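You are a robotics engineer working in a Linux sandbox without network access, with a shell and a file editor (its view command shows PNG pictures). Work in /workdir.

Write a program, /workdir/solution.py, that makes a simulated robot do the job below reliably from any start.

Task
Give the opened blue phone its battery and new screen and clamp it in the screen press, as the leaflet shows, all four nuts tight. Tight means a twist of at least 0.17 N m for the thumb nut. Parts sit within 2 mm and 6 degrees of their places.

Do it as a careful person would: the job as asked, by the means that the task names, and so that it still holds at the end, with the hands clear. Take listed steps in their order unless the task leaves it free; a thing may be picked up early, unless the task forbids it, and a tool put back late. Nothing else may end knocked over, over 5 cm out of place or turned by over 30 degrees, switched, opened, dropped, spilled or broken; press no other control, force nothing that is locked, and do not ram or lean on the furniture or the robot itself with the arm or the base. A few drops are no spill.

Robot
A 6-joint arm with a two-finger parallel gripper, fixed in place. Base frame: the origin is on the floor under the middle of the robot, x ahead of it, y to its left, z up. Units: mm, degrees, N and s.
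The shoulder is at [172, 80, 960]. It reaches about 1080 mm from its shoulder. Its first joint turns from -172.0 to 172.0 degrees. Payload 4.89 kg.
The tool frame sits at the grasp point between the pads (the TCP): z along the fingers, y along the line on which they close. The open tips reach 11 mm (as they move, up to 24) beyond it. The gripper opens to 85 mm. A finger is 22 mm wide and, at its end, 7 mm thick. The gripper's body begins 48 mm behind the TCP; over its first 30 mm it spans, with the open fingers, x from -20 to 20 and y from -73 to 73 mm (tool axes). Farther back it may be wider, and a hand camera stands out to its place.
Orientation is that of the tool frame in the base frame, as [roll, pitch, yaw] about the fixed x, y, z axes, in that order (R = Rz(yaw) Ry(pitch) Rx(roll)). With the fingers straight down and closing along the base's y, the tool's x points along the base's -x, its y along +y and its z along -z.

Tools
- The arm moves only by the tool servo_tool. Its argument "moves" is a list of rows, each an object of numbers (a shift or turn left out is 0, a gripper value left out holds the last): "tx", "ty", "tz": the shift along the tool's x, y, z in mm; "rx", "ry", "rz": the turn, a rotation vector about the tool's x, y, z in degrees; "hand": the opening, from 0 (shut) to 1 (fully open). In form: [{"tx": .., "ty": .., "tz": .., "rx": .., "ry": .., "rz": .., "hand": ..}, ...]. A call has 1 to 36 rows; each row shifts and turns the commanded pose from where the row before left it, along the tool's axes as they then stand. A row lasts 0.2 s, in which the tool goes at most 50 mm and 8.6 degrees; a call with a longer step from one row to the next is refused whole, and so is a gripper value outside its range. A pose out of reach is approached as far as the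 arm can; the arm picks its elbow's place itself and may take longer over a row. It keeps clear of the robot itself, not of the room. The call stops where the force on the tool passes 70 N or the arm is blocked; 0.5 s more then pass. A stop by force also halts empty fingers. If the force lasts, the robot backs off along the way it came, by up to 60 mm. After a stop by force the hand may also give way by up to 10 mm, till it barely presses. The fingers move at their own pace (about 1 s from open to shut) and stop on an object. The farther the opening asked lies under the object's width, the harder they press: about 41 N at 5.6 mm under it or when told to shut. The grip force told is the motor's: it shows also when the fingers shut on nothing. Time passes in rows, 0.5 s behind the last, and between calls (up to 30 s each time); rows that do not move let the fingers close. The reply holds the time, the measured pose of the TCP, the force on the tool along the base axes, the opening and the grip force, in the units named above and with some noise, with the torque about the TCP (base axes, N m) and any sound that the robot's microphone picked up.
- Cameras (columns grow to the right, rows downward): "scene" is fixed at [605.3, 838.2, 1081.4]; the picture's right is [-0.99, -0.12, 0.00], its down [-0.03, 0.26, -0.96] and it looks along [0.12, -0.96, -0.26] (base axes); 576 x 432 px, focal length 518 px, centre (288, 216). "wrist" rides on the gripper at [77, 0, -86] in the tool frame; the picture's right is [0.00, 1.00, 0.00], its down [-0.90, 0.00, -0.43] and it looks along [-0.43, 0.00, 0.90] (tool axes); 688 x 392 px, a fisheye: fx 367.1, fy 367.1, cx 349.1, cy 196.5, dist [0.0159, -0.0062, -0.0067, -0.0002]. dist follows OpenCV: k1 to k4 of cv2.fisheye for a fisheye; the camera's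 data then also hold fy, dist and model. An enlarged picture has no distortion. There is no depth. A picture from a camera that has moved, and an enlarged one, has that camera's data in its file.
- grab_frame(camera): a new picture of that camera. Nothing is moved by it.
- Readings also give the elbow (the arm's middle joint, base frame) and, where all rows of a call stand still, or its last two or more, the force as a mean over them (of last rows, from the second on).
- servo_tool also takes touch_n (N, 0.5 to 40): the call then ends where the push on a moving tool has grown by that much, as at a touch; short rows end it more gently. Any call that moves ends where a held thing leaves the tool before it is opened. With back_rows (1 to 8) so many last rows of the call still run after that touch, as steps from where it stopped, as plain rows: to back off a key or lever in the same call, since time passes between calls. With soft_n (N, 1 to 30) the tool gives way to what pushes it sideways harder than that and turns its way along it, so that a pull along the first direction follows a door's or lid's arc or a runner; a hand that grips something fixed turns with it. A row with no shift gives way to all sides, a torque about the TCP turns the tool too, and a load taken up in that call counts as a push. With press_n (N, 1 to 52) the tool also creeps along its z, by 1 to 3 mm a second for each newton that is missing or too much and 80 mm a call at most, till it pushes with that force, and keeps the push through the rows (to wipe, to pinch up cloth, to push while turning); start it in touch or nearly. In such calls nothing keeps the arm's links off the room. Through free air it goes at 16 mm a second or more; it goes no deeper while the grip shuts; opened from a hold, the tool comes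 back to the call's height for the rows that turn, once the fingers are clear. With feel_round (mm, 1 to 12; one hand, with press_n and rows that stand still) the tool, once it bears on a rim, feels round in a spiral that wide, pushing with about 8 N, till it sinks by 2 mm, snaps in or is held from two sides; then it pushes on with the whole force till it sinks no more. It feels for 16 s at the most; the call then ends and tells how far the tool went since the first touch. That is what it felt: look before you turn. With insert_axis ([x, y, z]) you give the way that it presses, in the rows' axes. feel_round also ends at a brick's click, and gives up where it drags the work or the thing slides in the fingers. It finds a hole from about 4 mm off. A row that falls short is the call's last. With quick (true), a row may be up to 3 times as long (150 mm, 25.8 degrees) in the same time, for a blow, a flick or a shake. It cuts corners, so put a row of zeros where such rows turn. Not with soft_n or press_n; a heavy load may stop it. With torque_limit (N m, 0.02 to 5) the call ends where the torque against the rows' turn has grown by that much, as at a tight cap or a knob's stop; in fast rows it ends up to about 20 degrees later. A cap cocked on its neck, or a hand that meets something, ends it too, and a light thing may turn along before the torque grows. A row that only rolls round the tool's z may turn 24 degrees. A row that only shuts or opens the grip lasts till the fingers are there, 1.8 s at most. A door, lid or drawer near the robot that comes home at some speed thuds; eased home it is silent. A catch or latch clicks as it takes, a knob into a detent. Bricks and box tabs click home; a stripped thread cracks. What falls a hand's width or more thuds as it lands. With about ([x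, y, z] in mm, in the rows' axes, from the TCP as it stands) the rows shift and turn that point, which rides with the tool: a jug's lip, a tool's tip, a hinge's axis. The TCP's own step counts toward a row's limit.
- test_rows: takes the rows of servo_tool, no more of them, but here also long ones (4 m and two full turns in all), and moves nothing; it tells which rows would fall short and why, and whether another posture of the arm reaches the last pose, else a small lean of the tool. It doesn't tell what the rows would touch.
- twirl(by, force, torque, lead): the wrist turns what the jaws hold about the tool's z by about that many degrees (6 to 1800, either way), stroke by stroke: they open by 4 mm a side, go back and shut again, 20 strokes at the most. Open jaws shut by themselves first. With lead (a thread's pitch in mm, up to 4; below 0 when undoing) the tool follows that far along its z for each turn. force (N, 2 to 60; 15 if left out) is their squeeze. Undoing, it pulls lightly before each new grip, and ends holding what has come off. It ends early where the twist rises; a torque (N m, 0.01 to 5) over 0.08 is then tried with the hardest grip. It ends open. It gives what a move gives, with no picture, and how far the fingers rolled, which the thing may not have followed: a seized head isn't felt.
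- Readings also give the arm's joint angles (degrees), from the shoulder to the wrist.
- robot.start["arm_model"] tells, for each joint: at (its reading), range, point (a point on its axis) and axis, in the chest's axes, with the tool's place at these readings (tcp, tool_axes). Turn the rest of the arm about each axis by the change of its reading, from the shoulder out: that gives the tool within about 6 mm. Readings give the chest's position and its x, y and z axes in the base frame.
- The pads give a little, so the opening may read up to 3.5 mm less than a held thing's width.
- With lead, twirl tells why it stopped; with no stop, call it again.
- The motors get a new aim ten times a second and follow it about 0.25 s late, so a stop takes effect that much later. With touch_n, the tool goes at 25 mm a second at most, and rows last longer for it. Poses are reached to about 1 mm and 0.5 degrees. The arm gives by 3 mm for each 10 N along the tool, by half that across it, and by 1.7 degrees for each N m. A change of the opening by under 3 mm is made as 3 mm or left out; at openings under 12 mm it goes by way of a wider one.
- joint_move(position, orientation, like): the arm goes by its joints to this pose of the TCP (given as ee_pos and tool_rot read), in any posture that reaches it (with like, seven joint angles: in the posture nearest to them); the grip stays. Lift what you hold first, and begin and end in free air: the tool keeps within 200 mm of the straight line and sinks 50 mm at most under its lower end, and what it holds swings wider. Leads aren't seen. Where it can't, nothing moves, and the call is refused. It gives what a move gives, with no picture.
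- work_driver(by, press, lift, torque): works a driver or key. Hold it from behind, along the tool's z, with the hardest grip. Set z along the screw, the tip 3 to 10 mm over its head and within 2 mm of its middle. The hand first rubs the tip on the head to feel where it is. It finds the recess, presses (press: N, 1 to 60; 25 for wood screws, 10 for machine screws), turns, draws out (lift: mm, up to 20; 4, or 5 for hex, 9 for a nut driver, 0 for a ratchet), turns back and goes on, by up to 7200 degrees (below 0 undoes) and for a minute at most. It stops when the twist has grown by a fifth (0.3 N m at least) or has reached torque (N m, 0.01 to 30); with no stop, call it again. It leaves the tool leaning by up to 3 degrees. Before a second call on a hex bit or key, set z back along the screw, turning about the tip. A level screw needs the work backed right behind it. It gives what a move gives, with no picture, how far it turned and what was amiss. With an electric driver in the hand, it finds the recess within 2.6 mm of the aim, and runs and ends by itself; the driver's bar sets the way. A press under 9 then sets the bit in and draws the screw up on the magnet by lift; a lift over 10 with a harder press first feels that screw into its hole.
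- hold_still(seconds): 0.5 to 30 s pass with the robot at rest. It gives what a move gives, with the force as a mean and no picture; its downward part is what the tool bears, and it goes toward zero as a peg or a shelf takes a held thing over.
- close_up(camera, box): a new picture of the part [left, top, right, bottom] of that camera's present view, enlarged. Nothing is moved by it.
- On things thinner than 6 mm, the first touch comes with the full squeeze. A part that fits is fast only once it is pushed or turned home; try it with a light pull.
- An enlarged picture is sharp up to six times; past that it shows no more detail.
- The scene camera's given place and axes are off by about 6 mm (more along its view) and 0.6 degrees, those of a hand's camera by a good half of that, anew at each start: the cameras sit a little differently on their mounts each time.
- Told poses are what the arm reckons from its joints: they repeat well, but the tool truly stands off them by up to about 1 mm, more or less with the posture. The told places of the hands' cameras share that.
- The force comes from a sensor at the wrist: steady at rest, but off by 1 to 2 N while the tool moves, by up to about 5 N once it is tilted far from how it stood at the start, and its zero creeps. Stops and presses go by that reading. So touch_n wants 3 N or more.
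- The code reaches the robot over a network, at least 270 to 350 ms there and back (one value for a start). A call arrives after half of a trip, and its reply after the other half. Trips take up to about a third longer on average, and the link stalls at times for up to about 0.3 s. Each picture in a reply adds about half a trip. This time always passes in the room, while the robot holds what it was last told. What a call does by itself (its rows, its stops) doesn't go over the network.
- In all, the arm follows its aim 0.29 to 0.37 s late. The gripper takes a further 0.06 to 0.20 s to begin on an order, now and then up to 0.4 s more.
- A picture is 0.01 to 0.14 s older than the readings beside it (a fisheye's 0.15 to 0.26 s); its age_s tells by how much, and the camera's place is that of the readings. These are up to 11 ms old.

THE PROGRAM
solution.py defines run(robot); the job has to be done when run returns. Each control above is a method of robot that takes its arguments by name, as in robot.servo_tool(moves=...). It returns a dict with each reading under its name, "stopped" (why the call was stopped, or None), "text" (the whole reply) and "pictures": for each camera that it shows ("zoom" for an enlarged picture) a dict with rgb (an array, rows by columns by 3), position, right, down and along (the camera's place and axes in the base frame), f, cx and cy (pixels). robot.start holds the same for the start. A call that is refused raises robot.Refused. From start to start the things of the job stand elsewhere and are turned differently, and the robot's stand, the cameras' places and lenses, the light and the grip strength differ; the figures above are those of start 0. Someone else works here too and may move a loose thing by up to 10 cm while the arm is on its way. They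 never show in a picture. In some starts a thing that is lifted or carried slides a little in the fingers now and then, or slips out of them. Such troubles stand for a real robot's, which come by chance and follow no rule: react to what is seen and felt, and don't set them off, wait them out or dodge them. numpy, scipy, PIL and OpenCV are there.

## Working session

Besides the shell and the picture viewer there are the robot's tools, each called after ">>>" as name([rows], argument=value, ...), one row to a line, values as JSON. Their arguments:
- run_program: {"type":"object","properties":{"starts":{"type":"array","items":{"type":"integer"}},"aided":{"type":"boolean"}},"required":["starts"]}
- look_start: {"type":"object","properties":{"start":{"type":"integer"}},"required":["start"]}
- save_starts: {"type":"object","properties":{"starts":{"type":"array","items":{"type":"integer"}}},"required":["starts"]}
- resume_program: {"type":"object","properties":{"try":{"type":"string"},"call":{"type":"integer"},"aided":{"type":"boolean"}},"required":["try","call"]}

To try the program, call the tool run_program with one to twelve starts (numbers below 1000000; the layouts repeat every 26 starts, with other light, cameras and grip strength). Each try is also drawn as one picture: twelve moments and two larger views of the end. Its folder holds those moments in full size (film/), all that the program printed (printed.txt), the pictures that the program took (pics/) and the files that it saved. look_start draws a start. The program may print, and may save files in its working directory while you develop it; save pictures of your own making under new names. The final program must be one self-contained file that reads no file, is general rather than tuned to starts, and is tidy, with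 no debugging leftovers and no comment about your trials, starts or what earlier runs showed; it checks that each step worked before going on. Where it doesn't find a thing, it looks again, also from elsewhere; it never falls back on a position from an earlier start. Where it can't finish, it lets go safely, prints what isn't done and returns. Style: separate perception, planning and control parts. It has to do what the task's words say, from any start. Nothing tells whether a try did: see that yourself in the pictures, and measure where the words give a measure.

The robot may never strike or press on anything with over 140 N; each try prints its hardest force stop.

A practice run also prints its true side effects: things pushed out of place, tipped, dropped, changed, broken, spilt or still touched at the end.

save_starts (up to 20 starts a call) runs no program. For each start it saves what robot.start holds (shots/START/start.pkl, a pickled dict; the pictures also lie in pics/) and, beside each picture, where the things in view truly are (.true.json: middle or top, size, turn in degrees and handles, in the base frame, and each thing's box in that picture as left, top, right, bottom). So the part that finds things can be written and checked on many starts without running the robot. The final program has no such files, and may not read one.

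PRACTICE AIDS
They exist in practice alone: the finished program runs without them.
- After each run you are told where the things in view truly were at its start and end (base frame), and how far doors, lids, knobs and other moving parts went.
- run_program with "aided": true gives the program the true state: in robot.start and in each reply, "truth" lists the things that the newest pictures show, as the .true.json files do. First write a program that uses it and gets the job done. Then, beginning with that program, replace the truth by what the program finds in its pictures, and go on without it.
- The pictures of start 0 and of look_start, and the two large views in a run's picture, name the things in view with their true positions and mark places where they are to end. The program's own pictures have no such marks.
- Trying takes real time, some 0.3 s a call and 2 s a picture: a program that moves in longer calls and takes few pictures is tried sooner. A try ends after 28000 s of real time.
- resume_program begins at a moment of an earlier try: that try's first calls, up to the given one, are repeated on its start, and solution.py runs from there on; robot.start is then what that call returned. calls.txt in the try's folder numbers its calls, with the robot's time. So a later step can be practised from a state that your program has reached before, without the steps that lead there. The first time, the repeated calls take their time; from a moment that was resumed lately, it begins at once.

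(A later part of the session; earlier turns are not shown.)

```bash
cd /workdir; cat src/5b_rescue.py src/4a_search.py src/4b_stereo.py
```

```text
# ---- parts that have fallen --------------------------------------------------------------

FACES = np.r_[np.eye(3), -np.eye(3)]
WRIST_HEIGHT = 135.0    # how high the middles of the wrist housings stay over the mat


def closing_lines(kind):
    """The ways in which the pads can lie against a part: its axes, one of them, and its half sizes along them."""
    if kind.period:
        return [(np.eye(3), axis, kind.halves) for axis in range(3) if kind.halves[axis] < 36]
    rim = np.array([kind.width / 2, 2, -kind.centre[2]])
    return [(turn([0, 0, angle]), 0, rim) for angle in range(0, 180, 10)]


def awkward_grasps(kind, pose):
    """The ways to take a part that lies anyhow, each with the axes of the part that it goes by."""
    up = pose.R[2]
    for axes, axis, halves in closing_lines(kind):
        slope = math.degrees(math.asin(np.clip(abs(axes[:, axis] @ up), 0, 1)))
        if slope > 46:
            continue
        face = np.array(list(itertools.product(*(np.linspace(-h, h, 2 + int(2 * h)) if k != axis else [0]
                                                 for k, h in enumerate(halves))))) @ axes.T
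        width, patch = 2 * halves[axis], 4 * np.prod(halves) / halves[axis] / len(face)
        for side, lean in itertools.product((1, -1), range(-40, 57, 8)):
            y = side * axes[:, axis]
            x = np.cross(up, y) / length(np.cross(up, y))
            R = np.column_stack([x, y, np.cross(x, y)]) @ turn([0, lean, 0])
            across, _, deep = (face @ R).T
            for offset in (0, -4, 4, -8, 8, -16, 16, -28, 28, -40, 40, -50, 50):
                under = deep[np.abs(across - offset) < 9]
                for bite in (16, 10, 7.5, 5.5, 4, 2.8, 2) if abs(offset) < across.max() - 3 else ():
                    hold = patch * (under < under.min() + bite).sum()
                    cost = (abs(lean) + slope + abs(offset)) / 4 + 60 / bite + 300 / (hold + 10) + 30 * (width < 9)
                    tcp = kind.centre + R @ [offset, 0, under.min() + bite - tip_reach(width)]
                    yield Grasp(Pose(tcp, R), width, bite, cost, awkward=True), axes


def releases(kind, grasp, axes):
    """For each face on which the part could be let down: the cost, the hand's lean, and the part's up direction."""
    for up, limits in itertools.product(FACES @ axes.T, ((45, 59), (36, 45))):
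        turns_left = 1 - up[2] if kind.thin or not kind.reversible else 1 - abs(up[2])
        lean = np.clip(lean_for(-up @ grasp.tool.R), [-limits[0], -38, 0], [*limits, 0])
        reached = grasp.tool.R @ hand_pose(UP, 0, lean).R[2]
        ratios = np.abs(reached @ axes) / kind.halves
        stands = np.abs(up @ axes) @ kind.halves < 16 and reached @ up > 0
        risk = np.sort(ratios)[1] / max(np.abs(up @ axes) @ ratios, 1e-6)     # from 1 on it tips to another face
        if stands and risk < (0.85 if kind.period else 0.65) and length(lean) < 60:
            yield 100 * turns_left + 70 * risk ** 2 + length(lean) / 4, lean, up


def letting_down(kind, grasp, lean, up):
    """Over a point of the mat: the hand's pose for letting go, the part's pose afterwards, and how far it falls."""
    hand = hand_pose((0, 0, 0), 0, lean)
    part = hand @ grasp.tool.inv()
    rest = Pose(R=turn(lean_for(part.R @ up)) @ part.R)
    lowest = kind.solid.at(part).bottom
    floor = min(lowest, whole_hand(hand, grasp.width + 8).bottom - 1)
    return (hand.moved(-part(kind.centre) * [1, 1, 0] - UP * floor),
            rest.moved(-rest(kind.centre) * [1, 1, 0] - UP * kind.solid.at(rest).bottom), lowest - floor)


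def arm_fits(scene, reach, tool):
    """Whether the arm reaches a leaning pose with its wrist high enough, and not out over the neighbouring benches."""
    _, centre, forearm = reach.joints(tool)
    beyond = -cv2.pointPolygonTest(scene.airspace(reach), (float(centre[0]), float(centre[1])), True)
    return (min(centre[2], forearm[2]) > scene.mat + WRIST_HEIGHT and beyond < max(30.0, -scene.inside(tool.p))
            and reach.allows(tool, 6.0) and reach.allows(backed(tool).raised(30)))


def repetition(scene, tool):
    """The cost of reaching for a part in a way that has failed before."""
    return sum(60 * math.exp(-(length(off.p) / 15) ** 2 - (length(turn_of(off.R)) / 20) ** 2)
               for off in (tool.inv() @ earlier for earlier in scene.tried))


def plan_release(scene, reach, thing, hand, rest, opening, spots):
    """The first of the spots with room for letting the part down: the hand's pose there and the part's; or None."""
    obstacles = scene.solids(thing)
    for spot in spots:
        outward = heading(reach.polar(spot)[1])
        places = [Pose.flat(*spot, spin) for spin in range(0, 360, 30)]
        # A part that is left on its side is best taken next by a hand that leans towards the robot.
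        for place in sorted(places, key=lambda at: abs(reach.solve(at @ hand)[2]) + 300 * (at @ rest).R[:, 2] @ outward):
            if (arm_fits(scene, reach, place @ hand) and has_room(scene, thing, place @ rest)
                    and hand_clearance(place @ hand, opening, obstacles, True) > 4):
                return place @ hand, place @ rest
    return None


def rescue_options(scene, reach, thing):
    """The best few ways (cost, grasp, hand's pose for letting go, part's pose at rest) to take and turn a part."""
    kind, obstacles = thing.kind, scene.solids(thing)
    options, outcomes = [], {}
    for grasp, axes in awkward_grasps(kind, thing.pose):
        tool = thing.pose @ grasp.tool
        if whole_hand(tool, grasp.width).bottom > scene.mat + 0.3 and arm_fits(scene, reach, tool):
            if (key := grasp.tool.R.tobytes()) not in outcomes:
                outcomes[key] = list(releases(kind, grasp, axes))
            options += [(grasp.cost + repetition(scene, tool) + cost, grasp, *release) for cost, *release in outcomes[key]]
    best, rooms = [], {}
    for cost, grasp, lean, up in sorted(options, key=lambda option: option[0]):
        if len(best) == 20 and cost > best[-1][0]:
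            break
        if id(grasp) not in rooms:
            rooms[id(grasp)] = roomiest(grasp, thing.pose, obstacles, True)
        grasp, room = rooms[id(grasp)]
        if room > -0.5 and hand_clearance(grasp.arrival(thing.pose), grasp.opening, thing.solid, True) > 0.5:
            hand, rest, fall = letting_down(kind, grasp, lean, up)
            pinches_more = whole_hand(thing.pose @ grasp.tool, max(0.0, grasp.width - 4)).gap(obstacles) < 0.3
            cost += 8 * max(0.0, 2.5 - room) ** 2 + 50 * pinches_more + fall ** 2 / 4
            if fall < 9 and hand.p[2] - reach.hand * hand.R[2, 2] > WRIST_HEIGHT:
                best = sorted(best + [(cost, grasp, hand, rest)], key=lambda option: option[0])[:20]
    return best


def plan_rescue(scene, reach, thing):
    """How to bring a part that leans, has toppled or is hemmed in to open mat, as upright as the hand can turn it.

    Returns the grasp, the hand's pose for letting go, and the pose in which the part should come to rest; or None.
    """
    probe, occupied = Boxes.of((-1, 1, -1, 1, 0, 1)), scene.solids(thing) + scene.taken
    rooms = [(probe.at(Pose(spot)).gap(occupied, 70.0), spot) for spot in open_spots(scene, reach, thing.middle)[::2]]
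    spots = [spot for room, spot in sorted(rooms, key=lambda option: length(option[1] - thing.middle) / 5 - option[0]
                                           - min(60.0, scene.inside(option[1]))) if room > 30]
    for _, grasp, hand, rest in rescue_options(scene, reach, thing):
        if release := plan_release(scene, reach, thing, hand, rest, grasp.width + 8, spots[:60]):
            return grasp, *release
    return None


def shoving_start(scene, reach, thing, point, angle, travel):
    """The lowest pose from which the shut fingertips can push the part at this point, and that far; or None."""
    way, others = heading(angle), scene.solids(thing)
    spin = min(angle - 90, angle + 90, key=lambda option: abs(reach.solve(hand_pose(point, option))[2]))
    for tips in np.arange(scene.mat + 0.8, thing.solid.corners()[:, 2].max() - 1, 1.5):
        start = hand_pose((*point[:2], tips + tip_reach(0)), spin)
        while (gap := hand_clearance(start, 0, thing.solid)) < 2:
            start = start.moved(-way * (2.2 - gap))
        if (all(hand_clearance(start.moved(way * d), 0, others) > 0.5 for d in range(0, travel + 1, 10))
                and hand_clearance(start.moved(way * 8), 0, thing.solid) < -1
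                and reach.allows(start.raised(25)) and reach.allows(start.moved(way * travel), 6.0)):
            return start
    return None


def plan_shoving(scene, reach, thing):
    """A path for the shut fingertips that pushes a part off what it leans on or away from its neighbours; or None."""
    others = scene.solids(thing)
    outward = (thing.pose(thing.kind.edges[::3, :3]) - thing.middle) * [1, 1, 0]
    surround = [*thing.middle[:2], scene.mat + 1] + outward * (1 + 10 / (np.linalg.norm(outward, axis=1)[:, None] + 1))
    least = min(0.0, thing.solid.gap(others)) - 1
    options = []
    for angle in range(0, 360, 15):
        for travel in range(10, 71, 10):
            shift = heading(angle) * travel
            if thing.solid.at(Pose(shift)).gap(others) < least:
                break
            crowding = others.hide(surround + shift, thing.middle + 1e4 * UP).mean()
            outside = max(0.0, 30 - scene.inside(thing.middle + shift))
            options.append((150 * crowding + abs(travel - 40) / 4 + outside, angle, travel))
    best = []
    for cost, angle, travel in sorted(options)[:40]:
        across = heading(angle + 90)
        for share in (0, -0.5, 0.5):
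            aside = share * (outward @ across).max()
            if start := shoving_start(scene, reach, thing, thing.middle + across * aside, angle, travel):
                best.append((cost + abs(aside) / 2 + repetition(scene, start), start, heading(angle) * travel))
    if not best:
        return None
    _, start, shift = min(best, key=lambda option: option[0])
    return [start, start.moved(shift)], thing.pose.moved(shift)


class Overhead:
    """A view redrawn as from straight above, for things whose top faces lie at one height."""

    CELL, STRIDE, BORDER = 2.0, 2, 60     # mm to a pixel; pixels between trial places; pixels of margin

    def __init__(self, view, z, others):
        self.view, self.z = view, z
        distance = view.camera.p[2] - z
        half = 4 * int(1.4 * distance / self.CELL / 4) + self.BORDER
        steps = np.arange(-half, half) * self.CELL
        self.points = np.dstack([*np.meshgrid(steps + view.camera.p[0], steps + view.camera.p[1]),
                                 np.full((2 * half, 2 * half), z)])
        uv = view.project(self.points)
        self.log = view.sample(uv, blur=0.4 * view.f * self.CELL / distance)
        coarse = view.contains(uv[2::4, 2::4])
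        coarse[coarse] = view.shows(self.points[2::4, 2::4][coarse], others)
        self.unseen = maximum_filter(~coarse.repeat(4, 0).repeat(4, 1), 7)
        self.edges = self.in_bytes(np.array([cv2.dilate(m, np.ones((3, 3))) for m in edge_maps(self.log)]), 0.3)

    def in_bytes(self, maps, where_unseen):
        return (np.where(self.unseen, np.float32(where_unseen), maps) * 255).astype(np.uint8)

    def window(self, grid, dx=0, dy=0):
        size, margin = len(grid), self.BORDER
        return grid[margin + dy:size - margin + dy:self.STRIDE, margin + dx:size - margin + dx:self.STRIDE]

    def mean_under(self, maps, points):
        """For each trial place, the mean of the maps, each read at one of the points about that place."""
        total = np.zeros(self.window(self.unseen).shape, np.uint16)
        for grid, (dx, dy) in zip(maps, np.rint(points[:, :2] / self.CELL).astype(int)):
            total += self.window(grid, dx, dy)
        return total / np.float32(255 * len(points))

    def candidates(self, kind, count):
        """The level poses at which the kind's outline and colours suit the picture best."""
        edges = kind.edges[np.abs(kind.edges[:, 2]) < 2.8]
        edges = edges[::1 + len(edges) // 80]
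        colours = [self.in_bytes(self.view.likeness(self.log, colour), 0.5) for colour, _ in kind.patches]
        yaws, scores = np.arange(0, kind.period or 1, 5), []
        for yaw in yaws:
            R = turn([0, 0, yaw])
            normals = direction_of(np.cross(edges[:, 3:6] @ R.T, UP))
            tint = np.min([self.mean_under(itertools.repeat(grid), points @ R.T)
                           for grid, (_, points) in zip(colours, kind.patches)], 0)
            scores.append(self.mean_under((self.edges[k] for k in normals), edges[:, :3] @ R.T) * (0.2 + 0.8 * tint))
        best, yaw = np.max(scores, 0), yaws[np.argmax(scores, 0)]
        rows, columns = np.nonzero((best == maximum_filter(best, 7)) & (best > 0.3))
        peaks = sorted(zip(rows, columns), key=lambda at: -best[at])[:count]
        return [Pose.flat(*self.window(self.points)[at], yaw[at]) for at in peaks]


def resemblance(view, kind, pose, quality, others):
    """How sure it is that a fit shows this kind: by its edges, its colours, and how much of it is in sight."""
    in_sight = view.shows(pose(kind.edges[kind.edges[:, 7] == CREST, :3]), others).mean()
    tints = []
    for colour, points in kind.patches:
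        likeness = view.likeness(view.sample(view.project(pose(points))[None])[0], colour)
        tints.append(np.where(view.shows(pose(points), others), likeness, 0.5).mean())
    return quality / kind.clarity * (0.3 + 0.7 * min(tints)) * (0.3 + 0.7 * in_sight)


def sightings_of(view, kind, z, count, others, sigma=(3, 3, 0, 0, 0, 3)):
    """Pairs of a resemblance and a pose for things of this kind whose top faces lie at about this height."""
    for guess in Overhead(view, z, others).candidates(kind, count):
        pose, quality = fit(view, kind, guess, others, sigma, (4, 4, 0, 0, 0, 5))
        yield resemblance(view, kind, pose, quality, others), pose


def share_a_place(kind, pose, other_kind, other_pose):
    """Whether two parts at these poses would be in each other's way."""
    pairs = (kind, pose), (other_kind, other_pose)
    if not all(p.level for _, p in pairs):
        return kind is other_kind and length(pose(kind.centre) - other_pose(kind.centre)) < min(kind.halves[:2]) + 5
    columns = [k.solid.grown([0, 0, 50]).at(p) for k, p in pairs]
    heights_overlap = min(p.p[2] for _, p in pairs) - max(p.p[2] - k.height - k.perch for k, p in pairs) > 2.4
    return heights_overlap and columns[0].gap(columns[1], 1.0) < -4


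def sort_out(sightings, wanted, fitted):
    """The best of the sightings (resemblance, kind, pose) that can all be true, as many as are wanted."""
    chosen = []
    for score, kind, pose in sorted(sightings, key=lambda sighting: -sighting[0]):
        if (sum(k is kind for _, k, _ in chosen) < wanted[kind]
                and not any(share_a_place(kind, pose, k, p) for _, k, p in chosen)
                and not any(thing.kind is kind and length(thing.pose.p - pose.p) < 12 for thing in fitted)):
            chosen.append((score, kind, pose))
    return chosen


class Stereo:
    """Enlarged views of one spot from several sides, in which a part is found however it lies.

    Many poses are tried at once, each given by the place of the part's middle and its axes.
    """

    SPAN = 220      # mm; how far about the spot the ground is mapped

    def __init__(self, views, kind, spot, floor, others):
        self.views, self.kind, self.spot, self.floor, self.others = views, kind.all_round, spot, floor, others
        self.random = np.random.default_rng(0)
        self.edges = self.random.permutation(self.kind.edges)[:80]
        self.points = np.vstack([points for _, points in kind.patches])
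        self.patch = np.concatenate([[k] * len(points) for k, (_, points) in enumerate(kind.patches)])
        solid = kind.solid.grown([-0.15, -0.15, -0.8])
        self.in_sight = np.array([~solid.hide(self.edges[:, :3], 99.0 * np.array(way) + 0.1)
                                  for way in itertools.product(range(-4, 5), repeat=3)]).reshape(9, 9, 9, -1)
        self.ground = np.full((2 * self.SPAN, 2 * self.SPAN), floor, np.float32)
        for corners in sorted(others.corners().reshape(-1, 8, 3), key=lambda corners: corners[:, 2].max()):
            outline = cv2.convexHull(np.int32(corners[:, :2] - spot[:2] + self.SPAN + 0.5))
            cv2.fillConvexPoly(self.ground, outline, np.sort(corners[:, 2])[4])
        self.ground = cv2.erode(self.ground, np.ones((3, 3)))
        self.cell = 1.5 + length(kind.halves) / 45
        self.levels = [[self.maps(view, self.cell * share) for view in views] for share in (1, 0.55, 0.3)]

    def maps(self, view, cell):
        """The view at this many mm to a pixel: its scale, its edges by direction, and the part's colours."""
        scale = min(1.0, length(view.camera.p - self.spot) / view.f / cell)
        log = cv2.resize(view.log, None, fx=scale, fy=scale, interpolation=cv2.INTER_AREA)
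        unseen = np.pad(np.zeros(np.array(log.shape[:2]) - 2, np.uint8), 1, constant_values=1)
        for corners in hand_solid(view.opening).at(view.tool).corners().reshape(-1, 8, 3):
            if (view.camera.inv()(corners)[:, 2] > 10).all():
                cv2.fillConvexPoly(unseen, cv2.convexHull(np.int32(view.project(corners) * scale)), 1)
        edges = [cv2.GaussianBlur(cv2.dilate(m, np.ones((2, 2))), (0, 0), 0.7) for m in edge_maps(log)]
        colours = [view.likeness(log, colour) for colour, _ in self.kind.patches]
        return scale, np.where(unseen, np.float32(0.3), edges), np.where(unseen, np.float32(0.5), colours)

    @staticmethod
    def placed(points, middles, turns):
        """The x, y and z of the points for each pose."""
        rotated = np.float32(turns.transpose(1, 0, 2).reshape(-1, 3)) @ np.float32(points.T)
        return rotated.reshape(3, len(turns), -1) + np.float32(middles).T[..., None]

    @staticmethod
    def read(view, scale, maps, layers, points):
        """The maps' values, each in its layer, at points (x, y, z) in the camera's frame."""
        column, row = (np.clip((points[k] / points[2] * view.f + float(view.centre[k])) * scale, 0,
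                               maps.shape[2 - k] - 1).astype(np.int32) for k in (0, 1))
        return maps[layers, row, column]

    def looks(self, level, middles, turns):
        """How well each pose suits the edges in the views, and the colours."""
        edges = tints = 0
        for view, (scale, edge_map, colour_map) in zip(self.views, self.levels[level]):
            local = view.camera.inv()(middles), view.camera.R.T @ turns
            way = np.einsum("ni,nij->nj", view.camera.p - middles, turns)
            shown = self.in_sight[tuple(np.rint(4 + 4 * way / np.abs(way).max(1)[:, None]).astype(int).T)]
            at = self.placed(self.edges[:, :3] - self.kind.centre, *local)
            along = self.placed(self.edges[:, 3:6], 0 * middles, local[1])
            dx, dy = (along[k] * at[2] - at[k] * along[2] for k in (0, 1))
            layers = np.int32(np.arctan2(dx, -dy) * (DIRECTIONS / math.pi) + DIRECTIONS + 0.5) % DIRECTIONS
            edges += (self.read(view, scale, edge_map, layers, at) * shown).sum(1) / (shown.sum(1) + 1)
            tints += self.read(view, scale, colour_map, self.patch * (way[:, 2:] > 0), self.placed(self.points, *local))
        tint = np.min([tints[:, self.patch == k].mean(1) for k in range(len(self.kind.patches))], 0)
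        return edges / len(self.views), tint / len(self.views)

    def heights(self, points, middles, turns):
        """How high the points are, at each pose, over the mat or what is known to lie on it."""
        x, y, z = self.placed(points, middles - [*self.spot[:2] - self.SPAN, 0], turns)
        return z - self.ground[tuple(np.clip(np.int32([y, x]), 0, 2 * self.SPAN - 1))]

    def scores(self, level, middles, turns):
        edges, tint = self.looks(level, middles, turns)
        heights = self.heights(0.9 * (self.edges[:32, :3] - self.kind.centre), middles, turns)
        return edges * (0.05 + tint ** 2) * np.clip(1.5 + heights / 3, 0, 1).mean(1) ** 2

    def scatter(self, radius, count):
        """Random poses about the spot, most of them where all views show one of the part's colours."""
        random, (x, y, z) = self.random, self.kind.halves
        middles = [*self.spot[:2], self.floor] + random.uniform([-1, -1, 0], 1, (4 * count, 3)) * [radius, radius, 95]
        odds = np.prod([0.02 + self.read(view, scale, colours.max(0)[None], 0, view.camera.inv()(middles).T)
                        for view, (scale, _, colours) in zip(self.views, self.levels[0])], 0, float)
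        faces, areas = np.r_[np.eye(3), -np.eye(3)], np.tile([y * z, x * z, x * y], 2) ** 0.7
        up = random.normal(random.choice(faces, count, p=areas / areas.sum()), random.uniform(0, 0.6, (count, 1)))
        across = np.cross(up, random.normal(size=(count, 3)))
        turns = np.stack([across, np.cross(up, across), up], 1)
        return random.choice(middles, count, p=odds / odds.sum()), turns / np.linalg.norm(turns, axis=2)[..., None]

    def climb(self, level, middles, turns, stride, rounds):
        """Let each pose take the random steps that improve its score."""
        levers = np.sqrt((self.kind.halves ** 2).sum() - self.kind.halves ** 2)
        scores = self.scores(level, middles, turns)
        for _ in range(rounds):
            size = len(scores), 6
            steps = self.random.normal(0, stride * self.random.uniform(0.3, 1.5, (size[0], 1)), size)
            steps *= self.random.random(size) < 0.5
            trial = (middles + np.einsum("nij,nj->ni", turns, steps[:, :3]),
                     turns @ Rotation.from_rotvec(1.3 * steps[:, 3:] / levers).as_matrix())
            new = self.scores(level, *trial)
            better = new > scores
            middles[better], turns[better], scores[better] = trial[0][better], trial[1][better], new[better]
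        return scores

    def candidates(self, radius):
        """A few unlike poses that suit the views well, by a search from coarse to fine."""
        middles, turns = self.scatter(radius, 2000 * (15 + int(radius)))
        scores = np.concatenate([self.scores(0, middles[k:k + 2000], turns[k:k + 2000])
                                 for k in range(0, len(middles), 2000)])
        for level, count, stride, rounds in ((0, 5000, 1.6, 25), (0, 1500, 1.2, 50), (1, 600, 0.6, 70), (2, 200, 0.3, 80)):
            best = np.argsort(-scores)[:count]
            middles, turns = middles[best], turns[best]
            scores = self.climb(level, middles, turns, stride * self.cell, rounds)
        chosen = []
        for k in np.argsort(-scores):
            if all(length(middles[k] - middles[j]) > 5 or abs(turns[k, :, 2] @ turns[j, :, 2]) < 0.95 for j in chosen):
                chosen.append(k)
        return [Pose(middles[k], turns[k]) @ Pose(-self.kind.centre) for k in chosen[:4]]

    def refine(self, pose):
        """The best fit near the given pose, and how sure it is by its edges, its colours and its resting on something."""
        kind = self.kind
        for reaches in ((2, 1.5, 1), (1, 0.6, 0.6)):
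            seen = [(view, visible_edges(view, kind, pose, self.others)) for view in self.views]
            seen = [(view, edges) for view, edges in seen if len(edges) >= 12]
            if len(seen) < 2:
                return 0.0, pose
            places = [view.camera.inv() @ pose for view, _ in seen]
            x, quality = register(seen, lambda x: [place.nudged(x).moved([*x[6 + 2 * k:8 + 2 * k], 0])
                                                   for k, place in enumerate(places)],
                                  np.r_[3, 3, 3, 6, 6, 6 * (kind.period > 0), [VIEW_ERROR] * 2 * len(seen)], reaches)
            pose = pose.nudged(x)
        at = pose(kind.centre)[None], pose.R[None]
        heights = self.heights(kind.edges[:, :3] - kind.centre, *at)
        doubt = (0.3 * np.clip(-heights - 1.5, 0, 2).mean() + 0.04 * np.clip(heights.min() - 1.5, 0, 2)
                 + 0.02 * (pose.R[2, 2] < 0))
        return quality / kind.clarity * (0.3 + 0.7 * self.looks(1, *at)[1][0]) - doubt, pose

    def sightings(self, radius, guess=None):
        """Pairs of a resemblance and a pose, the surest first; each is also tried the other ways round and up."""
        found = [self.refine(self.kind.turned(pose, way))
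                 for pose in self.candidates(radius) + ([guess] if guess else []) for way in 180 * np.eye(4, 3)]
        expected = [0.03 * (guess is not None and pose.R[:, 2] @ guess.R[:, 2] > 0.9) for _, pose in found]
        return sorted(((score + bonus, tidied(self.kind, pose, self.floor))
                       for (score, pose), bonus in zip(found, expected)), key=lambda sighting: -sighting[0])


def tidied(kind, pose, floor):
    """The pose with the top up where that is all the same, and level, or on the mat, where it is so within the errors."""
    if kind.reversible and pose.R[2, 2] < 0:
        pose = kind.turned(pose, (0, 180, 0))
    if pose.R[2, 2] > 0 and np.abs(pose.R[2, :2]) @ kind.halves[:2] < 1.5:
        pose = Pose.flat(*pose(kind.centre), pose.yaw) @ Pose(-kind.centre)
    above = kind.solid.at(pose).bottom - floor
    return pose.raised(-above) if above < 1.5 else pose
```

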